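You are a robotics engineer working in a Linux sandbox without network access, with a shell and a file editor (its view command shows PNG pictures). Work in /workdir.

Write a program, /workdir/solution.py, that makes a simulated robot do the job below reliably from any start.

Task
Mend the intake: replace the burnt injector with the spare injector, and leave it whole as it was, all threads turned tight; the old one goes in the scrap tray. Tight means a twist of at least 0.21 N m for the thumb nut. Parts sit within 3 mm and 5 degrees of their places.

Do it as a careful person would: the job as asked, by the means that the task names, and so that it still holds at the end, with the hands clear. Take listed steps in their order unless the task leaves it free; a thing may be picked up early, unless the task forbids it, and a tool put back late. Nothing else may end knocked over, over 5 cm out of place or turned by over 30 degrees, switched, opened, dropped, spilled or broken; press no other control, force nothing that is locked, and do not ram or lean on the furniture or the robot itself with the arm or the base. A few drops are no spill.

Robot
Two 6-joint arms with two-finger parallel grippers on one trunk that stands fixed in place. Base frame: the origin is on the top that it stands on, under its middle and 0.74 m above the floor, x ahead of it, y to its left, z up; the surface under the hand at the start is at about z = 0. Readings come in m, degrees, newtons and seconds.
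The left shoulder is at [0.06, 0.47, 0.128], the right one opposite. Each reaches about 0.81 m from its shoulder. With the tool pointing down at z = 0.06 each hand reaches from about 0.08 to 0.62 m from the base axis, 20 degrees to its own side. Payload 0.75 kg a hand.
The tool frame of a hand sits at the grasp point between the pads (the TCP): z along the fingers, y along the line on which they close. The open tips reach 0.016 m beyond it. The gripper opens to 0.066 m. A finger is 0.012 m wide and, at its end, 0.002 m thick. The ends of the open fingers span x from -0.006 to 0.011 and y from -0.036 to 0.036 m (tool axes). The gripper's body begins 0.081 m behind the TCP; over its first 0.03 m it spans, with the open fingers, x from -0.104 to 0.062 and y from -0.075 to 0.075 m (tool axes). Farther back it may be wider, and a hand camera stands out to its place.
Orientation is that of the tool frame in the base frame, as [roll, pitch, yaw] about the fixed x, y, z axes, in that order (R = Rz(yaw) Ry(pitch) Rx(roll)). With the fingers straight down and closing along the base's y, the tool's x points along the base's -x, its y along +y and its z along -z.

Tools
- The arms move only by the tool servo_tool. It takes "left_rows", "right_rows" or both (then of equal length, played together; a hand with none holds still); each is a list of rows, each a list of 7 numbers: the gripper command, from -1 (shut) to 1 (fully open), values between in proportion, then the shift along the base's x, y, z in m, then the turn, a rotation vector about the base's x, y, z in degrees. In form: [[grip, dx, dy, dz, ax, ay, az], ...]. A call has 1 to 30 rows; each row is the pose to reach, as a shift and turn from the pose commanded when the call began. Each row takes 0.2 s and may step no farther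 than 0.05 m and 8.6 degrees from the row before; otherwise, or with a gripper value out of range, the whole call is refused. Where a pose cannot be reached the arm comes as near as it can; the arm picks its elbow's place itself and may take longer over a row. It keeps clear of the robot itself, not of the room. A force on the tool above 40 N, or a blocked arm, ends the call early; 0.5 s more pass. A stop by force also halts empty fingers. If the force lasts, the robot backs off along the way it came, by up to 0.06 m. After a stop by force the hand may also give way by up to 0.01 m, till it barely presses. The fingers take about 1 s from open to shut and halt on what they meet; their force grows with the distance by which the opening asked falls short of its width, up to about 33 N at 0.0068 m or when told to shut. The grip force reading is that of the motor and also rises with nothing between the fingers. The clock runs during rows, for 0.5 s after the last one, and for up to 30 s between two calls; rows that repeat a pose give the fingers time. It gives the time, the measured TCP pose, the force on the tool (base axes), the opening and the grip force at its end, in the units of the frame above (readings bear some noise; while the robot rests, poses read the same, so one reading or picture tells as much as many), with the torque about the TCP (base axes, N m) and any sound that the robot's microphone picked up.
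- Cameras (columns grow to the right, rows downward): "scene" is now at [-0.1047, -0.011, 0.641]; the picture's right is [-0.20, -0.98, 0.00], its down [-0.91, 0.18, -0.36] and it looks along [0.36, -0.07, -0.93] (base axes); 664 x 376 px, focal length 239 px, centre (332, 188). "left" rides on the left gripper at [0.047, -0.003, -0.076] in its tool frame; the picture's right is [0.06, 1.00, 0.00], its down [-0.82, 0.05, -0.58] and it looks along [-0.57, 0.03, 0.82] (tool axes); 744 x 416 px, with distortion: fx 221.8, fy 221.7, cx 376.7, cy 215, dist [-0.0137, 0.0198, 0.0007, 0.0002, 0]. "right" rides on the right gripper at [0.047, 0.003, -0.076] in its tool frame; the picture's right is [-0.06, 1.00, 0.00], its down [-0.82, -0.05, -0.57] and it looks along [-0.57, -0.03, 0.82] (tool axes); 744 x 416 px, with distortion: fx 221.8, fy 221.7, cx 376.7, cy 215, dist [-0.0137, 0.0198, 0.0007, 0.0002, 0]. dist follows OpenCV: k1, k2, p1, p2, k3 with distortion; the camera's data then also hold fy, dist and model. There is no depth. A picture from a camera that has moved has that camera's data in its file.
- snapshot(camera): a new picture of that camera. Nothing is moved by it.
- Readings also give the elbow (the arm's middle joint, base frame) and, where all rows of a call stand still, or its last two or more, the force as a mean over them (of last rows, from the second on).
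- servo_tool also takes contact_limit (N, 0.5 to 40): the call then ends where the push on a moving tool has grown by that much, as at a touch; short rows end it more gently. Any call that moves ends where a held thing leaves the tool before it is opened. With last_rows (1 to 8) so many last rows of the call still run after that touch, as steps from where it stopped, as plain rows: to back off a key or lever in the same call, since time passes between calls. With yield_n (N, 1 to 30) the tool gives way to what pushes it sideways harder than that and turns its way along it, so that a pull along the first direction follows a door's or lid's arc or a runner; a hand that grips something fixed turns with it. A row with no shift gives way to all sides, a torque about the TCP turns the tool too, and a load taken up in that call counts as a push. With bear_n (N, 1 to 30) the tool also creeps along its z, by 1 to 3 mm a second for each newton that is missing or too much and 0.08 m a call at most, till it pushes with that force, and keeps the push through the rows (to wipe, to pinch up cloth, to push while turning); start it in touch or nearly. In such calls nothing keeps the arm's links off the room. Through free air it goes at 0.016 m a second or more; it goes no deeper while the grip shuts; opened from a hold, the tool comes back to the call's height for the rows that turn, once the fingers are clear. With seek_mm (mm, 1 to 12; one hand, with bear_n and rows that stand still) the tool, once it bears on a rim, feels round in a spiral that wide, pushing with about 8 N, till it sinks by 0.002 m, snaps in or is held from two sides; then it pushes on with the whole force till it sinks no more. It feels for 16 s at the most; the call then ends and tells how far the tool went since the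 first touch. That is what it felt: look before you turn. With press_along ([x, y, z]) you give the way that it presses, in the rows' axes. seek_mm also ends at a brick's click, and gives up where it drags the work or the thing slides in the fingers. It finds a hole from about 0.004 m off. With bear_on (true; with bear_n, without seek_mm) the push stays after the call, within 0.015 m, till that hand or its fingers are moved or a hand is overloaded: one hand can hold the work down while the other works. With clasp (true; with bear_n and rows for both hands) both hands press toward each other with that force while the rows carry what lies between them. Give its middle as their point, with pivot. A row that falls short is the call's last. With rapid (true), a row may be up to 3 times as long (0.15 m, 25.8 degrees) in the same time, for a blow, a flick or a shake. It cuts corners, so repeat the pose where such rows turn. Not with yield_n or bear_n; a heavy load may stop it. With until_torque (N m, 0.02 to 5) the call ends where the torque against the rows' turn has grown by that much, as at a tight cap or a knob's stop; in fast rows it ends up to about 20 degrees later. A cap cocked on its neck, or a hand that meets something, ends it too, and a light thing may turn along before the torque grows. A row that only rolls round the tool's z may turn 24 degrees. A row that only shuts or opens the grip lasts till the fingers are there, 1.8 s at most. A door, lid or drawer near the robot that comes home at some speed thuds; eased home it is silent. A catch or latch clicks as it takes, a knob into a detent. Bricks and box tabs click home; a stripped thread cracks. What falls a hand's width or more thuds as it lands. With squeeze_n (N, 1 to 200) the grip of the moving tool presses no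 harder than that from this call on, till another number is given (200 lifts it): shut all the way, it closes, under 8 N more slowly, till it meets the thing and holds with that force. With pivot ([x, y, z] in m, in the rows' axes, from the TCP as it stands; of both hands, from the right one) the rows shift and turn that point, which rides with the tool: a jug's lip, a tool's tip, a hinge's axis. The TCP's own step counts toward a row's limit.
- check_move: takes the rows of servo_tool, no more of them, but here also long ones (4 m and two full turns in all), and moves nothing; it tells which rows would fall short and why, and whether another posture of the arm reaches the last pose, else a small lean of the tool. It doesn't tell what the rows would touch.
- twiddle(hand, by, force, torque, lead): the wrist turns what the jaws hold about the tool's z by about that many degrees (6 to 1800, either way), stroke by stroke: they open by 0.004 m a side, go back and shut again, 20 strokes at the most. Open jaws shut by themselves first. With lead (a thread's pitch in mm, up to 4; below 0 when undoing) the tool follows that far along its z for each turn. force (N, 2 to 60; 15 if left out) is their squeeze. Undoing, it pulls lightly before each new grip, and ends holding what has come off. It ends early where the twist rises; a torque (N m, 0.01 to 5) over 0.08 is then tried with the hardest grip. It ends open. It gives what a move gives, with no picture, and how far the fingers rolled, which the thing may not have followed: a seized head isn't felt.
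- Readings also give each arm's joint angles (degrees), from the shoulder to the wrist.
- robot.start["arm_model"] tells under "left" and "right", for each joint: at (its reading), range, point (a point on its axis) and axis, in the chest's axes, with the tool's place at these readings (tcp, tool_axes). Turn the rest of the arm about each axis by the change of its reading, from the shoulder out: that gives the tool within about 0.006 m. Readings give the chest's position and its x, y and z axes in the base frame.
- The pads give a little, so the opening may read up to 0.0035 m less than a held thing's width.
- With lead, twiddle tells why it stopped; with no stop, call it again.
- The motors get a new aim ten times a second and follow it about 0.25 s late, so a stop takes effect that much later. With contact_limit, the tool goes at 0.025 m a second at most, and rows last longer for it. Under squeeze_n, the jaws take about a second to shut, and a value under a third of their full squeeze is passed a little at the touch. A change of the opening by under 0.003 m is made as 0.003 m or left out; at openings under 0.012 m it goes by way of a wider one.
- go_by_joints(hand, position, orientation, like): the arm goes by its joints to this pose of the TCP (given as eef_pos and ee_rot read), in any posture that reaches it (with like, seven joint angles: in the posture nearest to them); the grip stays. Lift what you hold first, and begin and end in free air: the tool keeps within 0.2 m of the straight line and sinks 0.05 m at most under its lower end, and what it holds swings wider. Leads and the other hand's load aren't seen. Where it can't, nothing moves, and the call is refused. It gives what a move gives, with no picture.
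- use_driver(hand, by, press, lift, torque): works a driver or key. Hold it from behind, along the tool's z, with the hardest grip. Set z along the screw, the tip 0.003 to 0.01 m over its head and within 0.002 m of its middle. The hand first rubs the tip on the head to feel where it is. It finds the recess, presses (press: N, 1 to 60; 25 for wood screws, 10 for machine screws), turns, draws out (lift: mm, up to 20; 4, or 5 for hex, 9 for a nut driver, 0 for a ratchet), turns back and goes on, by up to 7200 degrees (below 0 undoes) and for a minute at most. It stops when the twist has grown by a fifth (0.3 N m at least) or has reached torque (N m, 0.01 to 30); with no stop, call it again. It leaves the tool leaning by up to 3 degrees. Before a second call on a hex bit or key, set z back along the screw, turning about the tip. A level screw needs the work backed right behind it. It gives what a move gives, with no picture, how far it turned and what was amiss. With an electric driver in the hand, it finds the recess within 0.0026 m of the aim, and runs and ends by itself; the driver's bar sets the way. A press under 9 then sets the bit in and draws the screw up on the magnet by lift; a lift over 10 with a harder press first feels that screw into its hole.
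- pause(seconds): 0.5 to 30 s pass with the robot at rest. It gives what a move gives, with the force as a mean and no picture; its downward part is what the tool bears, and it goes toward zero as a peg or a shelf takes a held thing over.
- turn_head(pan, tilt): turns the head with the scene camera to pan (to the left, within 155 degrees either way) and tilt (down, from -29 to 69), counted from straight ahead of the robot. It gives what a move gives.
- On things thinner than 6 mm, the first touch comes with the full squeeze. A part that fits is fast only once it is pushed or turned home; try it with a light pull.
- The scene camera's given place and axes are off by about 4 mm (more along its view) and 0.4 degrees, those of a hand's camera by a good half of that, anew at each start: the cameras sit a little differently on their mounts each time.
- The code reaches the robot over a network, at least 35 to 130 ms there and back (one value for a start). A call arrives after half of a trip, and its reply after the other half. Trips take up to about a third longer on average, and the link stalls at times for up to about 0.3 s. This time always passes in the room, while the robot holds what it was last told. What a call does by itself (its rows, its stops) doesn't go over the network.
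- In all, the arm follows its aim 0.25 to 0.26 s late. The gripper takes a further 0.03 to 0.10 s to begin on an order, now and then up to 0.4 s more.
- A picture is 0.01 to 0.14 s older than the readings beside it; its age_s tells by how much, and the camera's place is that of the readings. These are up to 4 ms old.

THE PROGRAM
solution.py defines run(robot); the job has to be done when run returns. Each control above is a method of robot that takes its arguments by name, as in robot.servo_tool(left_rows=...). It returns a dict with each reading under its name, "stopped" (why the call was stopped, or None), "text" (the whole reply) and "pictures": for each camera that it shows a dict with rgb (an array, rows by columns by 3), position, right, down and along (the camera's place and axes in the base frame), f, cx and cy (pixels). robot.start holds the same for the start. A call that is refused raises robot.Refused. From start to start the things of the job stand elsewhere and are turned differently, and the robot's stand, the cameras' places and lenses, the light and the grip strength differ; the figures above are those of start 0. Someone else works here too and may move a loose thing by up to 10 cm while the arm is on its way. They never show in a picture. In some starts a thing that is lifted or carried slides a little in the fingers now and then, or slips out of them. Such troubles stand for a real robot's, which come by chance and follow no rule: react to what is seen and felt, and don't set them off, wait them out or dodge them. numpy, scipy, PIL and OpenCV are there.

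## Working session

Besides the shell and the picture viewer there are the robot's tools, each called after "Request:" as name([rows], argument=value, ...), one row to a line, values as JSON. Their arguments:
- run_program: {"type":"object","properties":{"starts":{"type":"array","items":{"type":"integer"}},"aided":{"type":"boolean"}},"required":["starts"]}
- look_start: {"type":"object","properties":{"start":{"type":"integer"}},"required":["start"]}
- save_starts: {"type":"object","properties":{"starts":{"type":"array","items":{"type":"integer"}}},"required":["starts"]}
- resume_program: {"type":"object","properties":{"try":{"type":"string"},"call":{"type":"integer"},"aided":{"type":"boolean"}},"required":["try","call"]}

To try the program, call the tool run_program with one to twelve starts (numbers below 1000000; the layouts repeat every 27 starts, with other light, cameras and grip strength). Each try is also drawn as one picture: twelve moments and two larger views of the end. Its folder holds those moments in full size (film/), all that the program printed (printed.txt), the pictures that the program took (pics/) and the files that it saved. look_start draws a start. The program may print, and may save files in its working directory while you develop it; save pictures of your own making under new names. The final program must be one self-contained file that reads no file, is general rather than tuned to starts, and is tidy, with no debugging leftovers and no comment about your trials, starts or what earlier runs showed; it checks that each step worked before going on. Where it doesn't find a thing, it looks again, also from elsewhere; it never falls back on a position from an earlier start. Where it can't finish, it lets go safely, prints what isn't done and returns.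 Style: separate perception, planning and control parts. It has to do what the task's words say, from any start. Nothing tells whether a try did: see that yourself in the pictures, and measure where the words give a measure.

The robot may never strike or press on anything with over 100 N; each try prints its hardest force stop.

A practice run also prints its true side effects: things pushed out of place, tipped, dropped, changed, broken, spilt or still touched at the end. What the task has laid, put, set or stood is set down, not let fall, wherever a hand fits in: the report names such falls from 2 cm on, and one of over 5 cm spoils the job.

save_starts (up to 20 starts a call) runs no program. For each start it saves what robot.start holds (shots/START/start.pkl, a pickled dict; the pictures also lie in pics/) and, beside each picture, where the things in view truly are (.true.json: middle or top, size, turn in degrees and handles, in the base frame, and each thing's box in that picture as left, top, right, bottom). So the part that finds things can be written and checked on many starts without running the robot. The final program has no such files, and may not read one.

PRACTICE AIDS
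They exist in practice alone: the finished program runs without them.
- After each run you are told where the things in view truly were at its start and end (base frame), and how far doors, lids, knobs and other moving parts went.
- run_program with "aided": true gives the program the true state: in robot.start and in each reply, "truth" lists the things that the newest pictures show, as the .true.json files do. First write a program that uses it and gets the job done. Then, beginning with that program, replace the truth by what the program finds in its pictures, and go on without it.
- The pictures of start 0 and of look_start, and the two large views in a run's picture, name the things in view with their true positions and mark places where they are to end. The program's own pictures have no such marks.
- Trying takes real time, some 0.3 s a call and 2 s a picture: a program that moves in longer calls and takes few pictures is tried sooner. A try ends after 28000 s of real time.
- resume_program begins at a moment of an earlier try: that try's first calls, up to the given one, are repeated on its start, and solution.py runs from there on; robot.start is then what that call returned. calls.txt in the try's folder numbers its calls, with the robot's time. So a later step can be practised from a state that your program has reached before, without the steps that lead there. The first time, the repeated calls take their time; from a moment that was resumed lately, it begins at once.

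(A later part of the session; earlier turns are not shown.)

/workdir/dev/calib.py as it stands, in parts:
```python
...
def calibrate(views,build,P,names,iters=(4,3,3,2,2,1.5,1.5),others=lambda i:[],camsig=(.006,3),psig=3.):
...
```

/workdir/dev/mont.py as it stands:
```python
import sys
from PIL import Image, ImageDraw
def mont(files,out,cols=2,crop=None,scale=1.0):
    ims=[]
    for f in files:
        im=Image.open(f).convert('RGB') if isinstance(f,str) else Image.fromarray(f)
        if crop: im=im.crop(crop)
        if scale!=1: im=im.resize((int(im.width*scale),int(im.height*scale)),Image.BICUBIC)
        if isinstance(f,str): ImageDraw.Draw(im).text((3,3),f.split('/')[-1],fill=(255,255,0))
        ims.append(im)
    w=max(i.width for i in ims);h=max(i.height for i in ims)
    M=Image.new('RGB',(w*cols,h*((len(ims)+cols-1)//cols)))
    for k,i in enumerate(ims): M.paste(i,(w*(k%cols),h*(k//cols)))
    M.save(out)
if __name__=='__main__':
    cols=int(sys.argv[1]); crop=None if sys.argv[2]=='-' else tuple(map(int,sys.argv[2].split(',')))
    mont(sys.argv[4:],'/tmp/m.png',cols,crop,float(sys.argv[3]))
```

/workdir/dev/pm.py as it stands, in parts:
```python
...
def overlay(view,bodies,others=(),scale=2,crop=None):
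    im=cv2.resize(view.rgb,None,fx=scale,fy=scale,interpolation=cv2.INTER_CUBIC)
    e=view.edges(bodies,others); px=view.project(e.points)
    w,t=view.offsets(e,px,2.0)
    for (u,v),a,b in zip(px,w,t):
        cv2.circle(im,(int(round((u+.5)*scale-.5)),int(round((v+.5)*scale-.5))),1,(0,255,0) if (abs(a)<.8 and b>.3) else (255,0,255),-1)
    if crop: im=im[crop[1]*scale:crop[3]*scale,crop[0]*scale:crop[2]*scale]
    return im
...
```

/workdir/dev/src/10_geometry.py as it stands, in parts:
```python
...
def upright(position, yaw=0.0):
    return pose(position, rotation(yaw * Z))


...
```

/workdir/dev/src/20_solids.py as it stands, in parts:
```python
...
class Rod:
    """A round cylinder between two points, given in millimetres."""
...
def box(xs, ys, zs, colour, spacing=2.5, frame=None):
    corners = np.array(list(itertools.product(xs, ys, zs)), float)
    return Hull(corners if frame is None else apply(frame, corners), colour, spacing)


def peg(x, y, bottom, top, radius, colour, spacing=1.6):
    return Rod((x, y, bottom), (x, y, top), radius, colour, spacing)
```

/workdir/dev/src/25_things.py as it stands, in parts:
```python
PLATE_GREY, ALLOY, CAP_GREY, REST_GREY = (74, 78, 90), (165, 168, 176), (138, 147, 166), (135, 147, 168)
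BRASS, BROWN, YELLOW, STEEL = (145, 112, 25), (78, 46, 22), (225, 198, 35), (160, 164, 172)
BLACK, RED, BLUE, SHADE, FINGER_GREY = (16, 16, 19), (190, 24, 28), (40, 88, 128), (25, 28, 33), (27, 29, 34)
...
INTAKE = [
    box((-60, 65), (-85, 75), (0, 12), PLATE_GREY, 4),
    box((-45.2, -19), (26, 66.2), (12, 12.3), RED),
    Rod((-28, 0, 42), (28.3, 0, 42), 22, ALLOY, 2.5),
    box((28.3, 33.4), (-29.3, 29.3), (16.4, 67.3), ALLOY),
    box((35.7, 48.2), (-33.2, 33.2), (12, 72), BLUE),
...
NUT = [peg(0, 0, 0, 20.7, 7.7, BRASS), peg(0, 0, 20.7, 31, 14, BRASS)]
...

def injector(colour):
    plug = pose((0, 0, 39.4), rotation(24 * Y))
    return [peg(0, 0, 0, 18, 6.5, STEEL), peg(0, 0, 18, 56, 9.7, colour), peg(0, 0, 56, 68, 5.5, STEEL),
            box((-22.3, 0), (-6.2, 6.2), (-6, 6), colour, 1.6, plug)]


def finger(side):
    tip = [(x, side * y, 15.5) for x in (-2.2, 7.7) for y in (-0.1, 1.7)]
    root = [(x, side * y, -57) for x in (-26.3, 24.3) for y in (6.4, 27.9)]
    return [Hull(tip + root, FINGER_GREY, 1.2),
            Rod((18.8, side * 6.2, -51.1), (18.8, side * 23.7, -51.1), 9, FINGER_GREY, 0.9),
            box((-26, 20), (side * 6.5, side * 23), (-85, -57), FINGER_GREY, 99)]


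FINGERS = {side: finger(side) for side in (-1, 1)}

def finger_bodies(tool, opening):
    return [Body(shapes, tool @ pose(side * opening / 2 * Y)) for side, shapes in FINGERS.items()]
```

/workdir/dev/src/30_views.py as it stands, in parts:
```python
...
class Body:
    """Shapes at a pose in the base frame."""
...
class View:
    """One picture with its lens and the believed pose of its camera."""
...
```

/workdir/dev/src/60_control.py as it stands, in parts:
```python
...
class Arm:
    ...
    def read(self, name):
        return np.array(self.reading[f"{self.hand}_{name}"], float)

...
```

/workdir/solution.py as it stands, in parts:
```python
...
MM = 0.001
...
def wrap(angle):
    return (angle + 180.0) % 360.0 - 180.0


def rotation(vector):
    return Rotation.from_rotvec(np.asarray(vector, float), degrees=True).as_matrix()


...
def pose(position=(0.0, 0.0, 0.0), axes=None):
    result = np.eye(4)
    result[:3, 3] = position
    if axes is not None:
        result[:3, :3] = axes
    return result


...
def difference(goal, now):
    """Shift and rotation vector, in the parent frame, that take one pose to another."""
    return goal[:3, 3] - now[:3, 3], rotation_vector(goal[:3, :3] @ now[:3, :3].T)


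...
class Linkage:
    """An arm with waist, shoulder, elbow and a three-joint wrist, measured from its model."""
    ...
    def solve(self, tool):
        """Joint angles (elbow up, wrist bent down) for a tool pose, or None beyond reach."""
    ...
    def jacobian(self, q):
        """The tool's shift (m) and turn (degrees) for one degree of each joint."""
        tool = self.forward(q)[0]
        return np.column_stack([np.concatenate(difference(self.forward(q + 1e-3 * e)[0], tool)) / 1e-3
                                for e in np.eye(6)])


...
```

View /tmp/m.png

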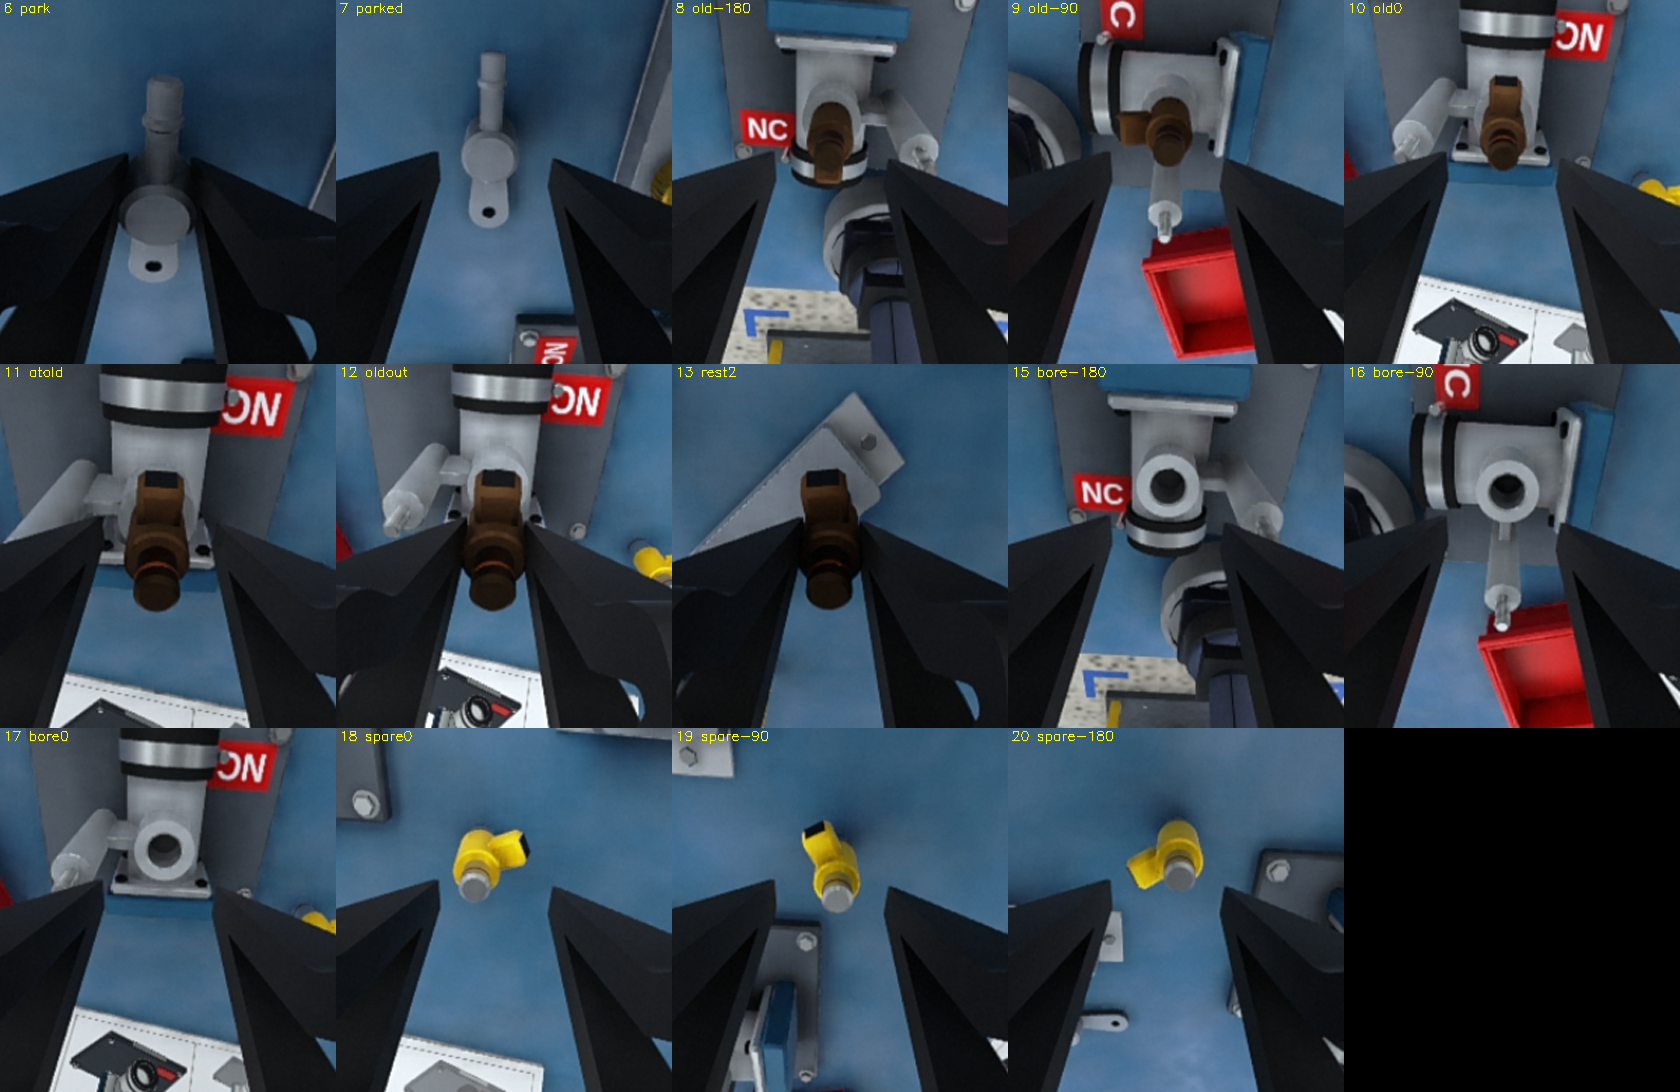

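```bash
cd /workdir/dev; cat calib.py; cat pm.py; python3 - <<'E'
import sys,pickle; sys.path.insert(0,'/workdir'); sys.dont_write_bytecode=True
from solution import *
st=pickle.load(open('/workdir/shots/4/start.pkl','rb'))
lk=Linkage(st['arm_model']['left'],np.array(st['chest position']))
S=pickle.load(open('/workdir/runs/013_start4/s.pkl','rb'))
# rebuild the commanded pose from the rows with an unknown start offset
from scipy.optimize import least_squares
def data(off):
    p=S[0]['before'][:3,3]+off*MM; R=np.diag([-1.,1,-1]); out=[]
    for s in S:
        d,t=difference(s['aim'],s['before']); p=p+d; R=rotation(t)@R
        qc=lk.solve(pose(p,R)); e=wrap(qc-s['q']); J=lk.jacobian(s['q']); J=J*np.r_[[180/np.pi]*3,[1]*3][:,None]
        tau=J.T@np.r_[s['F'],s['T']]
        out.append((e,tau,s['q']))
    return [np.array(x) for x in zip(*out)]
def feats(q):
    r=np.radians(q); return np.c_[np.ones(len(q)),np.sin(r[:,1]),np.cos(r[:,1]),np.sin(r[:,1]+r[:,2]),np.cos(r[:,1]+r[:,2])]
def res(off,pr=False):
    e,tau,q=data(off); out=[]
    for j in range(6):
        A=np.c_[tau[:,j],feats(q)] if j in(1,2) else np.c_[tau[:,j],np.ones(len(q))]
        c=np.linalg.lstsq(A,e[:,j],rcond=None)[0]; r=e[:,j]-A@c; out.append(r)
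        if pr: print(j,np.round(c,3),'K Nm/deg',round(-1/c[0],2),'rms',round(r.std(),3),'e std',round(e[:,j].std(),3))
    return np.concatenate(out)
np.set_printoptions(precision=3)
o=least_squares(res,np.zeros(3),diff_step=1e-3,x_scale=1).x; print(o,S[0]['before'][:3,3]+o*MM); res(o,True)
E
```

```text
from pm import *
import pm, pickle
def points_of(bodies,view,src):
    out=np.zeros((len(src),3))
    for b,i in {(a,c) for a,c,_ in src}:
        m=(src[:,0]==b)&(src[:,1]==i)
        P,_=bodies[b].shapes[i].outline(apply(inverse(bodies[b].frame),view.eye))
        out[m]=apply(bodies[b].frame,P[src[m,2]])
    return out
def copy_counts(new,old):
    for b,c in zip(new,old):
        for s,t in zip(b.shapes,c.shapes):
            if isinstance(s,Rod): s.around,s.along=t.around,t.along
            else: s.marks=t.marks
def calibrate(views,build,P,names,iters=(4,3,3,2,2,1.5,1.5),others=lambda i:[],camsig=(.006,3),psig=3.):
    P=dict(P); P0=dict(P)
    for reach in iters:
        H=np.zeros((len(names),)*2); g=np.zeros(len(names)); blocks=[]; sh=[]
        cache={}
        for i,v in enumerate(views):
            B=build(NS(**P),i); e=v.edges(B,others(i)); px=v.project(e.points)
            w,t=v.offsets(e,px,reach); W=t/(1+(w/(.3*reach))**2); sh.append(np.mean(t*np.exp(-.5*(w/.8)**2)))
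            J=np.zeros((len(px),len(names)))
            for k,n in enumerate(names):
                Q=dict(P);Q[n]+=.02; B2=build(NS(**Q),i); copy_counts(B2,B)
                J[:,k]=np.sum((v.project(points_of(B2,v,e.source))-px)*e.normals,1)/.02
            fr=freedom(v.eye,np.eye(3)*camsig[0],np.eye(3)*camsig[1])
            sp=fr[None,:,:3]+np.cross(fr[None,:,3:],e.points[:,None])
            K=np.einsum('nkc,nc->nk',(v.project(e.points[:,None]+1e-3*sp)-px[:,None])/1e-3,e.normals)
            A=np.linalg.inv(K.T@(W[:,None]*K)+np.eye(6)); C=J.T@(W[:,None]*K); b=K.T@(W*w)
            H+=J.T@(W[:,None]*J)-C@A@C.T; g+=J.T@(W*w)-C@A@b; blocks.append((A,C,b,fr))
        H+=np.eye(len(names))/psig**2*10; g-=np.array([P[n]-P0[n] for n in names])/psig**2*10
        d=np.linalg.solve(H,g)
        for n,x in zip(names,d): P[n]+=x
        for v,(A,C,b,fr) in zip(views,blocks): v.frame=inverse(motion_of(A@(b-C.T@d)@fr,v.eye))@v.frame
        print(reach,np.round(np.mean(sh),3),np.round(sh,2))
    sd=np.sqrt(np.diag(np.linalg.inv(H)))
    print(', '.join('%s=%.1f'%(n,P[n])+('' if s<.3 else '?') for n,s in zip(names,sd)))
    return P
# parametric models for calibration
import numpy as np
exec(open('/workdir/dev/src/10_geometry.py').read()); exec(open('/workdir/dev/src/20_solids.py').read()); PIXEL_ORIGIN=0.5; exec(open('/workdir/dev/src/30_views.py').read())
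PLATE=(74,78,90); ALU=(165,168,176); CAPC=(138,147,166); BRASS=(145,112,25); BROWN=(78,46,22); YELLOW=(225,198,35)
BLACK=(16,16,19); RED=(190,24,28); STEEL=(160,164,172); BLUE=(40,88,128); RESTC=(135,147,168); FING=(27,29,34); HOLE=(25,28,33)
from types import SimpleNamespace as NS
P0=dict(px0=-58,px1=66,py0=-86,py1=74,pz=10,bx0=-50,bx1=58,by0=-78,by1=66,br=5.5,bz=12,lx0=-43,lx1=-18,ly0=26,ly1=66,
 tz=44,tr=21,fx0=27,fx1=33,fy=28,fz=26,kx0=35,kx1=47,ky=33,kz1=74,hx0=-50,hx1=-28,hr=25,cx0=-44,cx1=-35,cr=25.6,
 sr=14,sz=88,qr=9,qz=122,wz=70,
 nr=14,nz=149,ns=7,kr=11,gz=139,gr=4.5,ez0=122,ez1=128,ew=10,
 ir=9,i0=18,i1=56,tipr=6.5,inr=5.5,c0=42,ca=25,cl=22,cw=6,ch=5,
 rx=20,ry0=168,ry1=272,rz=20,h1=189,h2=251,rr=7.5,fl0=155,fl1=285,flx=19)
def intake(p):
    s=[box((p.px0,p.px1),(p.py0,p.py1),(0,p.pz),PLATE,4)]
    s+=[peg(x,y,p.pz,p.bz,p.br,STEEL) for x in (p.bx0,p.bx1) for y in (p.by0,p.by1)]
    s+=[box((p.lx0,p.lx1),(p.ly0,p.ly1),(p.pz,p.pz+.3),RED),
      Rod((p.hx1,0,p.tz),(p.fx0,0,p.tz),p.tr,ALU,2.5),
      box((p.fx0,p.fx1),(-p.fy,p.fy),(p.tz-p.fz,p.tz+p.fz),ALU),
      box((p.kx0,p.kx1),(-p.ky,p.ky),(p.pz,p.kz1),BLUE),
      Rod((p.hx0,0,p.tz),(p.hx1,0,p.tz),p.hr,BLACK,2.5),
      Rod((p.cx0,0,p.tz),(p.cx1,0,p.tz),p.cr,STEEL,2.5),
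      peg(0,0,p.tz,p.sz,p.sr,ALU),peg(0,-36,p.pz,p.qz,p.qr,ALU)]
    return s
def rest(p):
    return [box((-p.rx,p.rx),(p.ry0,p.ry1),(0,p.rz),RESTC),box((-p.flx,p.flx),(p.fl0,p.fl1),(0,3),STEEL),
      peg(0,p.h1,p.rz,p.rz+.1,p.rr,HOLE),peg(0,p.h2,p.rz,p.rz+.1,p.rr,HOLE)]
def nut(p): return [peg(0,0,0,p.nz-128,p.ns,BRASS),peg(0,0,p.nz-128,31,p.nr,BRASS)]
def cap(p): return [peg(0,0,0,24,p.kr,CAPC),Rod((0,0,p.gz-121),(0,36,p.gz-121),p.gr,CAPC),box((-p.ew,p.ew),(-36,0),(p.ez0-121,p.ez1-121),CAPC),peg(0,-36,p.ez0-121,p.ez1-121,p.ew,CAPC)]
def inj(p,col):
    F=pose((0,0,p.c0),rotation([0,p.ca,0]))
    return [peg(0,0,0,p.i0,p.tipr,STEEL),peg(0,0,p.i0,p.i1,p.ir,col),peg(0,0,p.i1,68,p.inr,STEEL),box((-p.cl,0),(-p.cw,p.cw),(-p.ch,p.ch),col,1.6,F)]
def overlay(view,bodies,others=(),scale=2,crop=None):
    im=cv2.resize(view.rgb,None,fx=scale,fy=scale,interpolation=cv2.INTER_CUBIC)
    e=view.edges(bodies,others); px=view.project(e.points)
    w,t=view.offsets(e,px,2.0)
    for (u,v),a,b in zip(px,w,t):
        cv2.circle(im,(int(round((u+.5)*scale-.5)),int(round((v+.5)*scale-.5))),1,(0,255,0) if (abs(a)<.8 and b>.3) else (255,0,255),-1)
    if crop: im=im[crop[1]*scale:crop[3]*scale,crop[0]*scale:crop[2]*scale]
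    return im
FP0=dict(t0=-2,t1=8.6,zt=16.5,ty=2,ti=0,b0=-18,b1=22,bi=4,bo=24,ux=25,uz=-48,ur=10,u0=4,u1=24)
def finger(p,s):
    c=[(x,s*y,p.zt) for x in (p.t0,p.t1) for y in (p.ti,p.ty)]+[(x,s*y,-60) for x in (p.b0,p.b1) for y in (p.bi,p.bo)]
    return [Hull(c,FING,1.2),Rod((p.ux,s*p.u0,p.uz),(p.ux,s*p.u1,p.uz),p.ur,FING,.6)]
def fingers(p,op,T): return [Body(finger(p,s),T@pose((0,s*op/2,0))) for s in (-1,1)]
def toolpose(r,h): return pose(r[h+'_eef_pos'],Rotation.from_euler('xyz',r[h+'_ee_rot'],degrees=True).as_matrix())
FP0=dict(t0=-1.5,t1=9,zt=15.5,ty=2,ti=0,b0=-25,b1=22,bi=6,bo=24,ux=19.4,uz=-51.2,ur=9.5,u0=5.6,u1=24.2,kx=25,kz=-59)
def finger(p,s):
    c=[(x,s*y,p.zt) for x in (p.t0,p.t1) for y in (p.ti,p.ty)]+[(x,s*y,-58) for x in (p.b0,p.b1) for y in (p.bi,p.bo)]
    return [Hull(c,FING,1.2),Rod((p.ux,s*p.u0,p.uz),(p.ux,s*p.u1,p.uz),p.ur,FING,.6),box((p.b0,p.kx),(s*p.u0,s*p.u1),(-85,-58),FING,1)]
exec(open('/workdir/dev/src/40_arm.py').read())
FP0=dict(t0=-2.2,t1=7.7,zt=15.5,ty=1.7,ti=-.1,b0=-26.3,b1=24.3,bi=6.4,bo=27.9,ux=18.8,uz=-51.1,ur=9.0,u0=6.2,u1=23.7,kx=22,kz=-59)
[-0.816 -0.771  9.784] [0.291 0.2   0.317]
0 [-0.273  0.096] K Nm/deg 3.66 rms 0.2 e std 0.213
1 [-0.255  4.787 -0.766 -0.167 -4.979  2.252] K Nm/deg 3.93 rms 0.435 e std 0.551
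2 [-0.235 -2.073 -0.336  1.232 -0.643 -0.686] K Nm/deg 4.25 rms 0.225 e std 0.504
3 [-0.358  0.065] K Nm/deg 2.8 rms 0.166 e std 0.175
4 [-0.043  0.69 ] K Nm/deg 23.09 rms 0.19 e std 0.193
5 [-5.139  0.218] K Nm/deg 0.19 rms 0.316 e std 0.453
```

```bash
cd /workdir/dev; cat > an1.py <<'E'
import sys,pickle; sys.path.insert(0,'/workdir'); sys.dont_write_bytecode=True
from solution import *
st=pickle.load(open('/workdir/shots/4/start.pkl','rb'))
lk=Linkage(st['arm_model']['left'],np.array(st['chest position']))
S=pickle.load(open('/workdir/runs/013_start4/s.pkl','rb'))
p=S[0]['before'][:3,3]+np.array([-.8,-.8,9.8])*MM; R=np.diag([-1.,1,-1])
np.set_printoptions(precision=2)
last=S[0]['q']
for k,s in enumerate(S):
    d,t=difference(s['aim'],s['before']); p=p+d; R=rotation(t)@R
    qc=lk.solve(pose(p,R)); e=wrap(qc-s['q']); J=lk.jacobian(s['q']); J=J*np.r_[[180/np.pi]*3,[1]*3][:,None]
    tau=-J.T@np.r_[s['F'],s['T']]
    if k<22 or 72<k<112: print(k,' '.join('%6.1f %5.2f %5.2f |'%(np.clip(s['q'][j]-last[j],-99,99),e[j],tau[j]) for j in (0,1,2,4,5)))
    last=s['q']
E
python3 an1.py
```

```text
0    0.0  0.17 -0.58 |    0.0  0.02 -0.95 |    0.0 -2.32 -2.54 |    0.0  0.80 -1.57 |    0.0 -0.17 -0.06 |
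1    2.1  0.18  0.13 |    5.8 -0.12  0.86 |    5.2 -1.28  0.70 |  -13.0  0.73  0.09 |  -99.0 -0.22 -0.07 |
2   -0.3 -0.28 -0.07 |    0.3 -0.11 -0.65 |   -0.7 -2.17 -2.34 |    0.9  0.92 -1.58 |   -0.4 -0.14 -0.06 |
3   -0.2 -0.18 -0.10 |    0.1 -0.36 -0.85 |   -0.7 -1.59 -2.36 |    0.1  0.24 -1.50 |   -0.1  0.52  0.04 |
4    0.0 -0.22  0.02 |    0.0 -0.38 -0.39 |    0.0 -1.61 -0.95 |   -0.3  0.58 -0.66 |    0.2  0.27  0.01 |
5   -0.0  0.07  0.40 |    0.0 -0.09  0.81 |    5.8 -1.22  0.89 |   -5.6  0.69  0.28 |   -0.3 -0.00 -0.02 |
6    0.0  0.04  0.46 |    0.1 -0.18  1.40 |   -0.1 -1.16  0.79 |    0.1  0.63 -0.17 |   -0.1  0.07 -0.15 |
7   -0.0  0.08 -0.32 |   -0.0 -0.15  2.94 |   -0.0 -1.15  1.95 |   -0.1  0.69  0.16 |   99.0  1.04  0.09 |
8   -0.0  0.10  0.06 |   -0.0 -0.12  2.68 |    0.0 -1.17  1.80 |    0.1  0.60  0.22 |   99.0  0.85  0.07 |
9   -0.0  0.11  0.16 |    0.2 -0.36  0.19 |    0.1 -1.27  0.01 |   -0.1  0.66 -0.13 |    0.5  0.36  0.00 |
10    0.0  0.07 -0.15 |    0.0 -0.36 -0.14 |    0.1 -1.42 -0.19 |   -0.1  0.79 -0.06 |  -99.0 -0.55 -0.06 |
11   -0.0  0.08  0.33 |    0.0 -0.37  0.10 |    0.0 -1.42  0.14 |   -0.0  0.78  0.04 |  -99.0 -0.50 -0.07 |
12   -0.0  0.33  0.06 |   -0.0 -1.06 -1.48 |   -0.3 -2.09 -1.25 |    0.8  0.78 -0.23 |   -0.5  0.06 -0.03 |
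13    0.1  0.24  0.46 |    0.0 -1.25 -1.01 |   -0.5 -1.78 -1.17 |   -0.0  0.34 -0.43 |    0.1  0.57  0.04 |
14   -0.1  0.30  0.14 |   -0.0 -1.23 -0.03 |    0.0 -1.79 -0.08 |    0.0  0.29 -0.14 |   -0.0  0.61  0.06 |
15   -0.1  0.40  0.81 |   -0.1 -1.15  0.41 |    0.1 -1.86  1.04 |   -0.2  0.45  0.79 |   99.0  0.96  0.09 |
16    0.0  0.37  0.65 |   -0.0 -1.12 -0.14 |    0.0 -1.87  0.21 |    0.2  0.27  0.30 |   99.0  1.01  0.08 |
17    0.0  0.35  0.65 |    0.0 -1.13 -0.96 |   -0.1 -1.81 -1.03 |   -0.2  0.51 -0.33 |    0.6  0.38  0.06 |
18    0.1  0.23  0.25 |   -0.1 -1.04 -0.54 |    0.0 -1.86  0.16 |   -0.5  1.00  0.40 |  -99.0 -0.67 -0.04 |
19   -0.0  0.25  0.18 |    0.1 -1.11 -0.85 |   -0.2 -1.70 -0.35 |    0.3  0.69  0.11 |  -99.0 -0.61 -0.05 |
20    0.0  0.08 -0.06 |   -0.0 -1.24  0.17 |    0.2 -1.23  1.82 |    0.3  0.81  1.40 |   -1.1 -0.05 -0.07 |
21    0.0  0.05  0.09 |   -0.1 -1.16 -0.50 |    0.2 -1.38  1.37 |   -0.1  0.95  1.26 |   -0.1  0.01 -0.12 |
73   -0.0  0.32  0.21 |    0.0 -1.22  0.08 |   -0.1 -1.47  0.24 |    0.5  0.64  0.17 |   99.0  0.92  0.07 |
74    0.0  0.29  0.03 |   -0.0 -0.51 -1.34 |   -5.5 -2.58 -1.90 |    5.4  1.18 -0.86 |    0.5  0.03 -0.05 |
75    0.0  0.28 -0.04 |   -0.0 -0.48 -0.54 |   -0.5 -2.06 -0.43 |    0.0  1.16 -0.05 |  -99.0 -0.30 -0.03 |
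76   -6.7 -0.13 -0.13 |  -43.4 -0.88  0.08 |   50.1 -0.83  1.21 |   -6.9  0.68  0.76 |  -11.8 -0.04 -0.08 |
77   -0.1  0.31  0.01 |    7.5 -0.20  0.33 |   17.2 -0.63  0.68 |  -23.2  0.32  0.15 |    0.3  0.32  0.02 |
78    0.1  0.43  0.18 |    3.2 -0.28  0.43 |    3.8 -0.68  0.51 |   -8.1  0.62  0.00 |    0.2  0.39  0.08 |
79    0.1  0.19 -0.22 |    0.4 -0.30  0.40 |    0.2 -0.70  0.64 |   -0.7  0.73  0.14 |    0.1  0.30  0.07 |
80   -0.1 -0.13 -0.10 |    0.5 -0.38  0.33 |    0.3 -0.68  0.53 |   -0.8  0.78  0.08 |   -0.0 -0.15 -0.04 |
81    0.1 -0.20 -0.25 |    0.2 -0.17  0.29 |    0.3 -0.72  0.45 |   -0.6  0.70  0.05 |    0.2 -0.31  0.04 |
82   -0.0 -0.20 -0.02 |    0.5 -0.28  0.30 |    0.3 -0.72  0.39 |   -0.7  0.72  0.00 |   -0.1 -0.22  0.02 |
83   -0.1 -0.08 -0.16 |    0.4 -0.27  0.38 |    0.3 -0.70  0.65 |   -0.8  0.75  0.13 |   -0.1 -0.08  0.05 |
84    0.1  0.04 -0.00 |    0.6 -0.39  0.38 |    0.2 -0.61  0.51 |   -0.7  0.73  0.05 |    0.2 -0.16  0.07 |
85    0.1 -0.23  0.11 |    0.1 -0.06  2.56 |    0.2 -0.58  2.26 |   -0.4  0.42 -0.41 |    0.0 -0.30  0.02 |
86   -0.1 -0.16 -0.14 |    0.4 -0.42  0.39 |    0.1 -0.68  1.02 |   -0.4  0.80  0.33 |   -0.2 -0.11 -0.04 |
87   -0.1  0.03  0.00 |   -7.2 -0.87 -0.88 |   -5.3 -1.58 -1.11 |   11.9  0.67 -0.10 |   -0.5  0.36 -0.05 |
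88    2.2  0.36  0.17 |    1.4  0.10 -0.42 |  -23.0 -1.95 -1.56 |   22.4  0.86 -0.71 |  -42.1 -0.21 -0.05 |
89    4.3  0.16  0.42 |   28.2  0.02 -0.90 |  -29.3 -2.34 -2.14 |    1.4  1.02 -1.15 |    3.8  0.23  0.05 |
90   -0.0  0.17  0.39 |    0.2 -0.23 -0.75 |   -0.5 -1.83 -1.88 |    0.3  0.76 -1.01 |   -0.0  0.25  0.05 |
91   -0.0 -0.29 -0.58 |    0.9 -0.46  1.10 |    5.6 -0.57  1.03 |   -6.3  0.22  0.17 |   -0.0  0.02  0.00 |
92   -0.1 -0.26 -0.28 |    0.0 -1.44  0.22 |    0.5 -0.60  1.75 |   -0.5  0.29  1.12 |   -0.1  0.01 -0.07 |
93   -0.1 -0.18  0.07 |   -0.2 -1.56  0.07 |    0.2 -0.82  2.02 |   -0.3  0.59  1.38 |   -0.1  0.38  0.01 |
94   -0.0 -0.18 -0.02 |   -0.0 -1.52 -0.16 |    0.0 -0.86  0.98 |    0.2  0.40  0.84 |    0.0  0.37  0.04 |
95   -0.1 -0.08 -0.53 |   -1.0 -1.56 -1.31 |   -6.6 -1.62 -0.83 |    7.6  0.51  0.06 |    0.0  0.22 -0.01 |
96   13.6  0.40  0.35 |  -39.3 -0.63  0.29 |   42.4 -0.77  1.71 |   -3.9  0.51  0.93 |   13.4  0.58  0.08 |
97    0.4  0.12  0.18 |   15.6 -0.35  0.55 |   19.5 -0.48  0.79 |  -34.3  0.52  0.14 |    0.8 -0.02 -0.03 |
98    0.1 -0.54  0.31 |    0.3 -0.27  0.65 |    0.9 -0.72  1.00 |   -1.9  0.95  0.22 |   -0.0 -0.89 -0.13 |
99   -0.4 -0.18 -0.44 |    0.6 -0.37  0.27 |    0.0 -0.83  0.36 |   -0.6  0.76  0.03 |   -1.0  0.07 -0.03 |
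100   -0.2 -0.01 -0.12 |    0.3 -0.16  1.75 |    0.3 -0.52  1.70 |   -0.8  0.82  0.20 |   -0.2  0.56 -0.08 |
101   -0.0  0.42  0.15 |    0.3  0.07  3.36 |    0.1 -0.33  2.77 |   -0.4  0.40 -0.32 |   -0.0  0.57  0.01 |
102   -0.1  0.53  0.68 |    0.3 -0.21  1.56 |    0.2 -0.57  0.48 |   -0.3  0.70 -0.61 |    0.2  0.40  0.13 |
103    0.1  0.15  0.31 |   -6.7 -1.03 -0.91 |   -3.7 -1.48 -1.22 |   10.2  0.80 -0.18 |   -0.7  0.26 -0.02 |
104    0.7  0.28 -0.00 |  -10.3 -0.44 -0.74 |  -18.7 -1.90 -0.92 |   29.1  0.86  0.02 |    1.4  0.59  0.03 |
105  -13.5 -0.27  0.19 |   39.5 -0.10 -0.41 |  -38.7 -1.86 -2.03 |    0.1  0.58 -1.27 |  -99.0 -0.18 -0.06 |
106   -0.5 -0.19 -0.08 |    0.2 -1.30 -0.55 |   -0.7 -1.31  0.66 |    0.5  0.63  0.74 |   88.7  0.47  0.06 |
107    0.1  0.26  0.01 |   -0.4 -1.37 -0.46 |    0.6 -1.49  0.18 |   -0.2  0.71  0.40 |   90.4  0.60  0.05 |
108    0.0  0.23 -0.03 |    1.5 -0.10  1.15 |    6.6 -1.03  0.93 |   -8.2  0.66  0.07 |    0.5  0.18  0.04 |
109   -0.0  0.03  0.22 |    0.3 -0.27 -0.60 |   -0.5 -1.75 -1.85 |    0.4  0.59 -1.01 |   -0.3 -0.19 -0.07 |
110    0.0  0.01 -0.56 |    0.0 -0.29  0.02 |   -0.1 -1.69 -1.04 |   -0.2  0.77 -0.78 |   -0.2 -0.03 -0.07 |
111    0.0  0.00 -0.36 |   -0.0 -1.43 -1.08 |   -0.4 -1.67 -0.26 |    0.5  0.54  0.29 |   -0.0 -0.03 -0.05 |
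```

```bash
cd /workdir/dev; cat > z1.py <<'E'
import pickle,cv2,numpy as np
from mont import mont
A=pickle.load(open('/workdir/runs/011_start4/log.pkl','rb')); B=pickle.load(open('/workdir/runs/013_start4/log.pkl','rb'))
def c(l,x,y,r=45,s=5): return cv2.resize(l['rgb'][y-r:y+r,x-r:x+r],None,fx=s,fy=s,interpolation=cv2.INTER_CUBIC)
mont([c(A[8],368,300),c(A[5],368,270),c(B[18],370,155),c(B[19],372,160),c(B[12],372,185,56,4),c(B[16],374,180,56,4),c(B[7],370,160,75,3),c(B[6],370,190,75,3)],'/tmp/m.png',4)
E
python3 z1.py
```

```text
(no output)
```

View /tmp/m.png

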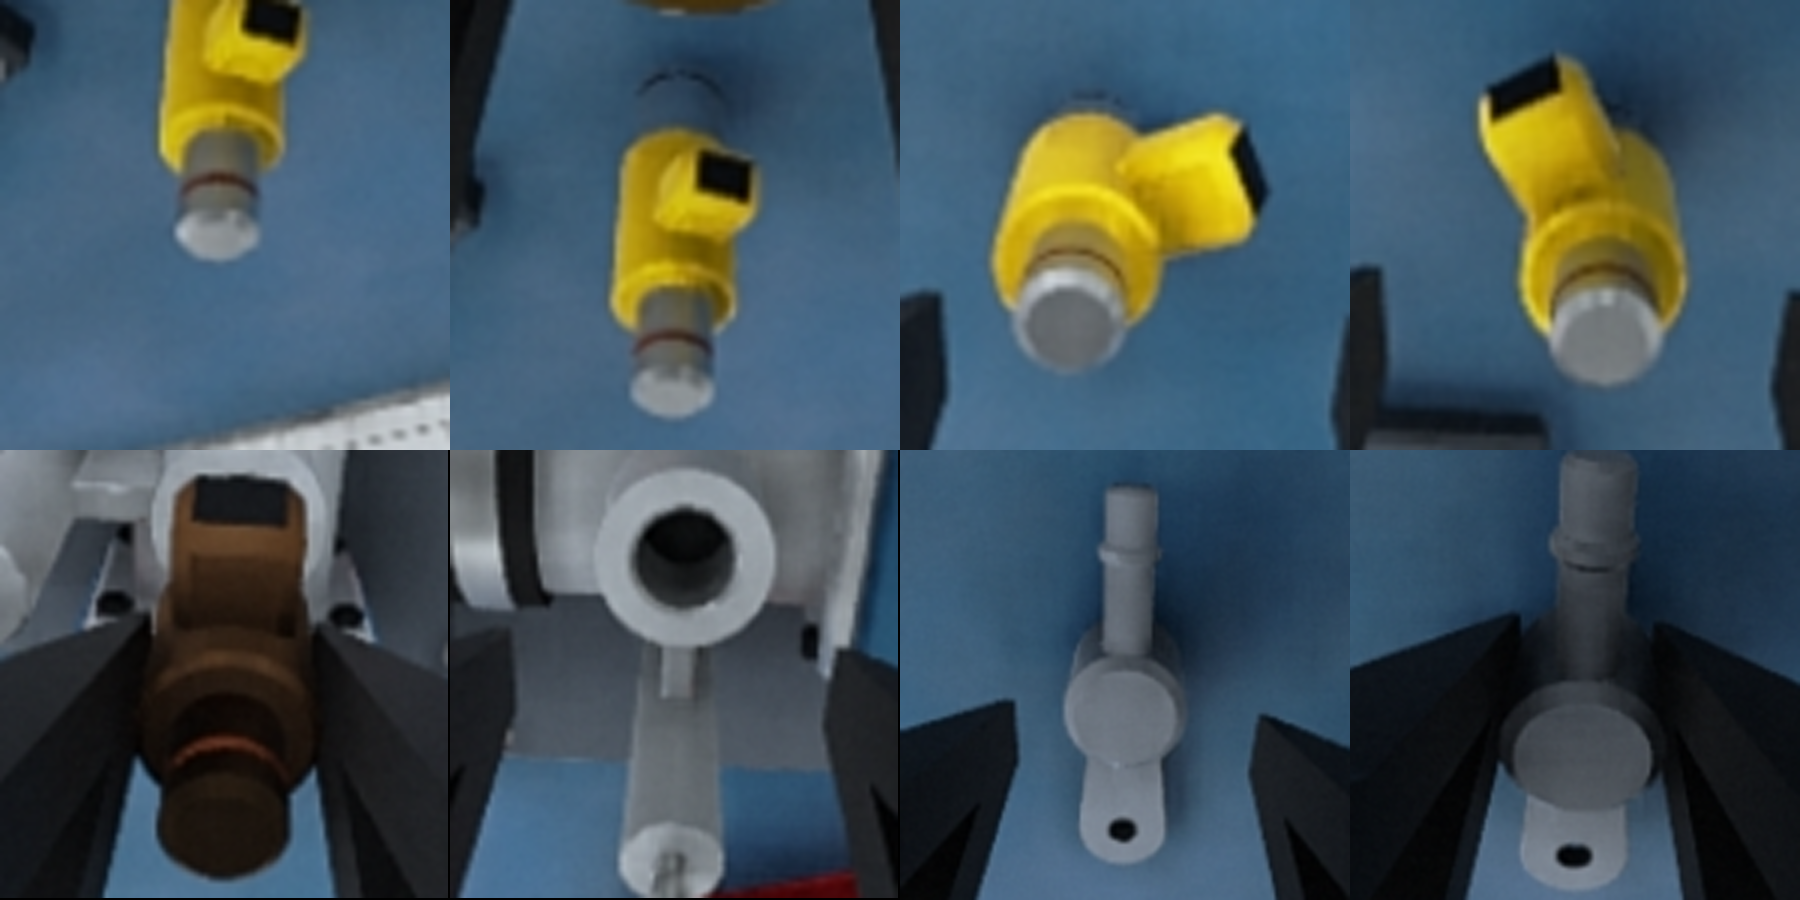

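```bash
cd /workdir/dev; cat > c2.py <<'E'
from calib import *
from mont import mont
exec(open('src/25_things.py').read().replace('def injector','def injector0').replace('def finger(','def finger0(').replace('finger(side) for','finger0(side) for'))
def V(l):
    v=View.__new__(View); v.rgb=l['rgb']; v.frame=l['frame'].copy(); v.focal=l['focal']; v.centre=l['centre']; v.lens=l['lens']; v.size=np.array(v.rgb.shape[1::-1]); v._blurred={}; return v
A=pickle.load(open('/workdir/runs/011_start4/log.pkl','rb')); B=pickle.load(open('/workdir/runs/013_start4/log.pkl','rb'))
F=pose((.12,.05,0))
P=pickle.load(open('P1.pkl','rb')); 
P.update(ir=10,i0=18,i1=53,tipr=6.5,inr=6,it=67.3,c0=36,ca=28,cl=22.5,cw=6.5,ch=6,kw=4.5,kh=3.2,sx=191.2,sy=171.8,syaw=-63,
 br=8,sz=90,sr=14,studr=3,studz=136,qr=8.2,qz=122,wx=2.5,wz=80,wz0=55,
 kr=11,kt=23,gr=4.2,gz=17.5,gl=36,ew=8.5,ez0=1,ez1=7,hr2=3.3,cx=41,cy=247,cyaw=0,h1=190,h2=250,rr=8.2,ry0=170,ry1=270,rx=20,rz=20,fl0=155,fl1=285,flx=20,nr=14,ns=7.7,nz=20.7,nt=31)
def inj(p,col,st):
    G=pose((0,0,p.c0),rotation([0,p.ca,0]))
    return [peg(0,0,0,p.i0,p.tipr,st),peg(0,0,p.i0,p.i1,p.ir,col),peg(0,0,p.i1,p.it,p.inr,st),box((-p.cl,0),(-p.cw,p.cw),(-p.ch,p.ch),col,1.2,G),box((-p.cl-.1,-p.cl),(-p.kw,p.kw),(-p.kh,p.kh),BLACK,1.2,G)]
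def cap(p): return [peg(0,0,0,p.kt,p.kr,CAP_GREY),Rod((0,0,p.gz),(0,p.gl,p.gz),p.gr,CAP_GREY),box((-p.ew,p.ew),(-36,0),(p.ez0,p.ez1),CAP_GREY),peg(0,-36,p.ez0,p.ez1,p.ew,CAP_GREY),peg(0,-36,p.ez1,p.ez1+.1,p.hr2,SHADE,1)]
def fixed(p):
    return INTAKE[:7]+[peg(0,0,42,p.sz,p.sr,ALLOY),peg(0,0,p.sz,p.sz+.1,p.br,SHADE),peg(0,-36,12,p.qz,p.qr,ALLOY),peg(0,-36,p.qz,p.studz,p.studr,STEEL),
      box((-p.rx,p.rx),(p.ry0,p.ry1),(0,p.rz),REST_GREY),box((-p.flx,p.flx),(p.fl0,p.fl1),(0,3),STEEL),peg(0,p.h1,p.rz,p.rz+.1,p.rr,SHADE),peg(0,p.h2,p.rz,p.rz+.1,p.rr,SHADE)]
items=[(A[5],'fs'),(A[8],'fs'),(B[18],'fsp'),(B[19],'fsp'),(B[20],'fsp'),(B[8],'fos'),(B[9],'fos'),(B[10],'fos'),(B[11],'fos'),(B[15],'fs'),(B[16],'fs'),(B[17],'fs'),(A[9],'focs'),(A[10],'focs'),(B[4],'focs'),(B[7],'fp'),(B[0],'focns'),(B[1],'focns')]
def build(p,i):
    k=items[i][1]; o=[Body(fixed(p),F)]
    if 's' in k: o.append(Body(inj(p,YELLOW,STEEL),upright((p.sx*MM,p.sy*MM,0),p.syaw)))
    if 'o' in k: o.append(Body(inj(p,BROWN,(50,35,22)),F@pose((0,0,.066))))
    if 'c' in k: o.append(Body(cap(p),F@pose((0,0,.121))))
    if 'p' in k: o.append(Body(cap(p),upright((p.cx*MM,p.cy*MM,0),p.cyaw)))
    if 'n' in k: o.append(Body([peg(0,0,0,p.nz,p.ns,BRASS),peg(0,0,p.nz,p.nt,p.nr,BRASS)],F@pose((0,-.036,.128))))
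    return o
def oth(i):
    l=items[i][0]; o=finger_bodies(l['tool'],l['opening'])
    if i==0: o.append(Body(NUT,l['tool']@pose((0,0,.034),np.diag([1,-1,-1.]))))
    return o
views=[V(l) for l,_ in items]
names='ir i0 i1 tipr inr it c0 ca cl cw ch kw kh sx sy syaw br sz sr studr studz qr qz kr kt gr gz gl ew ez1 hr2 cx cy cyaw h1 h2 rr ry0 ry1 rx rz fl0 fl1 flx nr ns nz nt'.split()
P=calibrate(views,build,P,names,iters=(4,3,2,2,1.5),others=oth,camsig=(.002,1))
pickle.dump(P,open('P2.pkl','wb'))
def c(i,x,y,r,s): return overlay(views[i],build(NS(**P),i),oth(i),s,(x-r,y-r,x+r,y+r))
mont([c(1,368,290,56,4),c(0,368,270,56,4),c(2,370,155,56,4),c(3,372,160,56,4),c(8,372,185,56,4),c(10,374,180,75,3),c(15,370,160,75,3),c(13,370,190,112,2)],'/tmp/m.png',4)
E
time python3 c2.py
```

```text
4 0.548 [0.52 0.48 0.48 0.35 0.5  0.53 0.61 0.62 0.62 0.54 0.66 0.59 0.57 0.49
 0.57 0.56 0.62 0.54]
3 0.605 [0.64 0.61 0.57 0.43 0.54 0.58 0.64 0.65 0.64 0.59 0.71 0.63 0.6  0.52
 0.6  0.68 0.67 0.59]
2 0.627 [0.69 0.65 0.6  0.47 0.57 0.6  0.66 0.67 0.65 0.6  0.71 0.64 0.63 0.54
 0.62 0.71 0.69 0.61]
2 0.633 [0.7  0.66 0.59 0.48 0.57 0.6  0.66 0.68 0.66 0.6  0.71 0.65 0.64 0.54
 0.63 0.71 0.7  0.61]
1.5 0.635 [0.7  0.67 0.61 0.48 0.56 0.6  0.67 0.69 0.66 0.6  0.71 0.65 0.64 0.54
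 0.63 0.71 0.7  0.6 ]
ir=9.8, i0=22.7, i1=51.5, tipr=5.3, inr=5.8, it=66.9, c0=34.3, ca=25.5?, cl=24.1, cw=6.4, ch=3.5, kw=4.4, kh=2.2, sx=191.8, sy=172.4, syaw=-62.2, br=8.2, sz=88.5, sr=14.6, studr=2.9, studz=137.1, qr=8.1, qz=121.9, kr=11.0, kt=22.7, gr=4.1, gz=17.6?, gl=35.8, ew=9.5, ez1=7.8, hr2=3.2, cx=40.7, cy=247.8, cyaw=-0.2, h1=190.7, h2=251.0, rr=8.4, ry0=170.4, ry1=271.8, rx=20.1, rz=19.3, fl0=154.7, fl1=287.0, flx=20.0, nr=14.0, ns=7.7?, nz=20.9?, nt=31.0?
real	0m28.446s
user	0m37.298s
sys	0m0.240s
```

View /tmp/m.png

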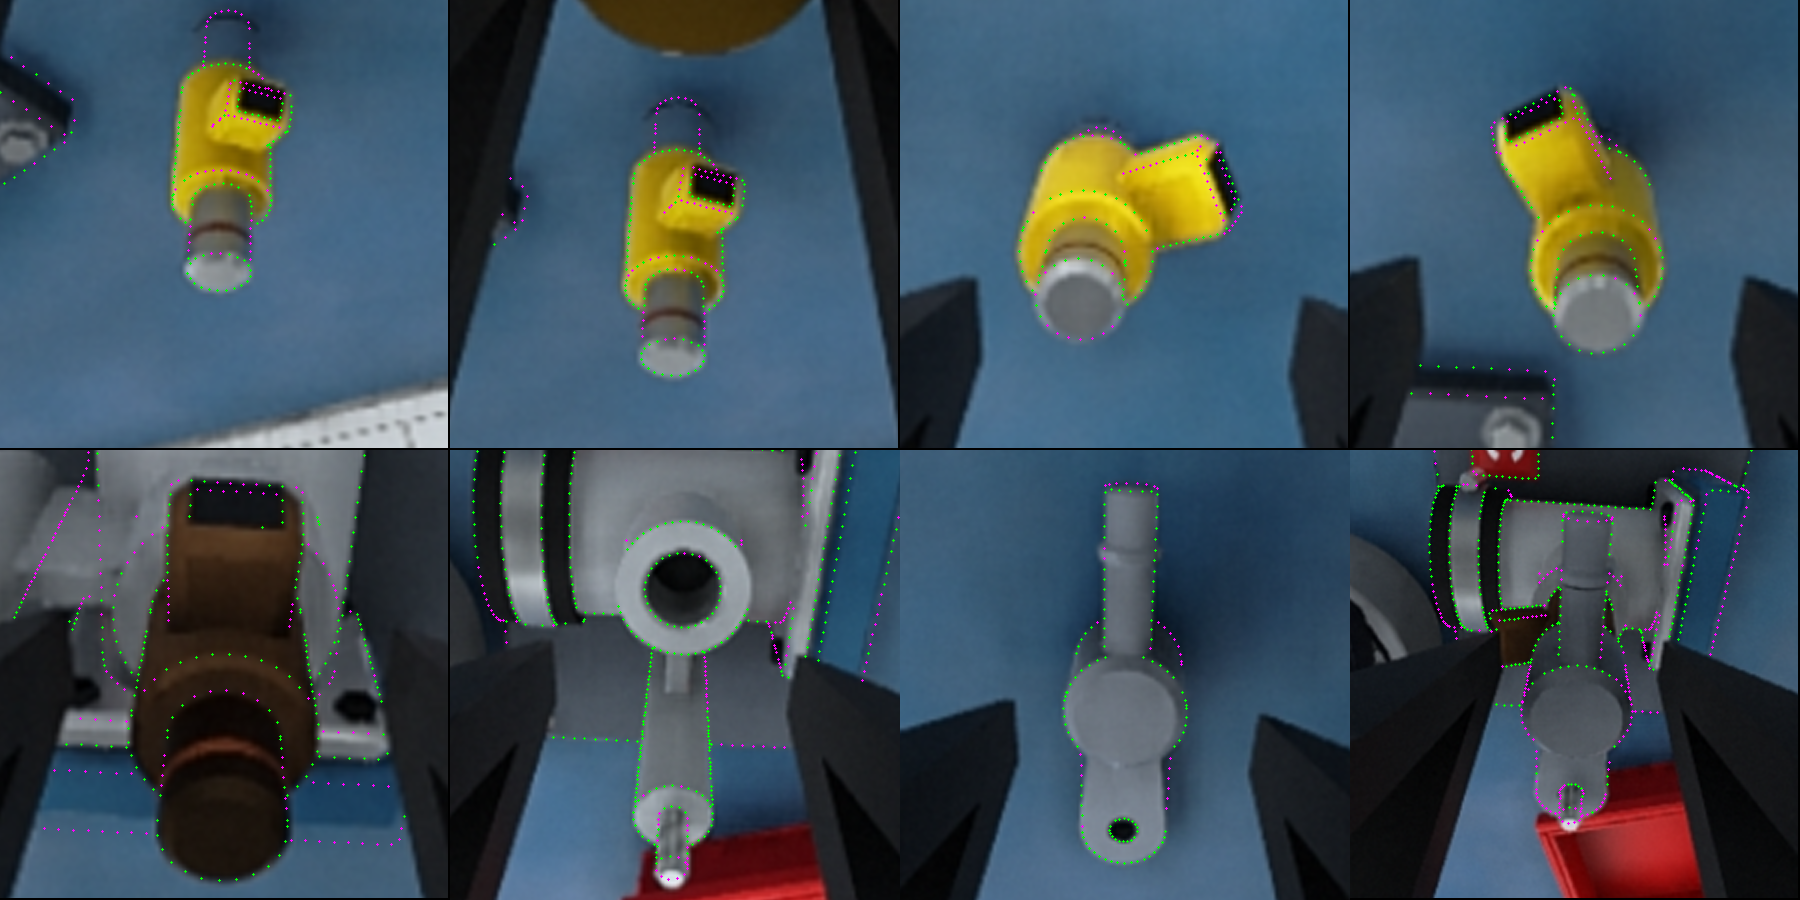

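```bash
cd /workdir/dev; python3 - <<'E'
s=open('c2.py').read()
s=s.replace("def inj(p,col,st)","P.update(ca=25,c0=35.5,ch=5.2,cl=23.5,kh=3,studz=140.5,tipr=7,i0=22,i1=51.5,it=67.2,sz=88,ez1=7,ew=9.2,kt=23,gz=18)\ndef inj(p,col,st)",1)
s=s.replace("names='ir i0 i1 tipr inr it c0 ca cl cw ch kw kh sx sy syaw br sz sr studr studz qr qz kr kt gr gz gl ew ez1 hr2 cx cy cyaw h1 h2 rr","names='ir i0 i1 inr it c0 ca cl cw ch kw kh br sr studr studz qr kr kt gr gz gl ew hr2 cx cy cyaw rr")
s=s.replace("iters=(4,3,2,2,1.5)","iters=(2,2,2,1.5,1.5)")
open('c2.py','w').write(s)
E
python3 c2.py | tail -3
```

```text
1.5 0.638 [0.72 0.69 0.58 0.49 0.57 0.61 0.67 0.69 0.66 0.6  0.71 0.65 0.65 0.54
 0.64 0.7  0.72 0.59]
ir=9.8, i0=23.8, i1=51.8, inr=5.8, it=67.2, c0=35.3, ca=22.6?, cl=23.9, cw=6.4, ch=3.3, kw=4.4, kh=3.2, br=8.2, sr=14.6, studr=2.7, studz=140.0, qr=8.1, kr=11.0, kt=22.7, gr=4.1, gz=17.9?, gl=35.8, ew=9.7, hr2=3.1, cx=40.8, cy=246.8, cyaw=-0.3, rr=8.4, ry0=169.6, ry1=270.7, rx=20.0, rz=19.6, fl0=154.0, fl1=286.0, flx=19.9, nr=14.0, ns=7.4?, nz=20.9?, nt=30.8?
```

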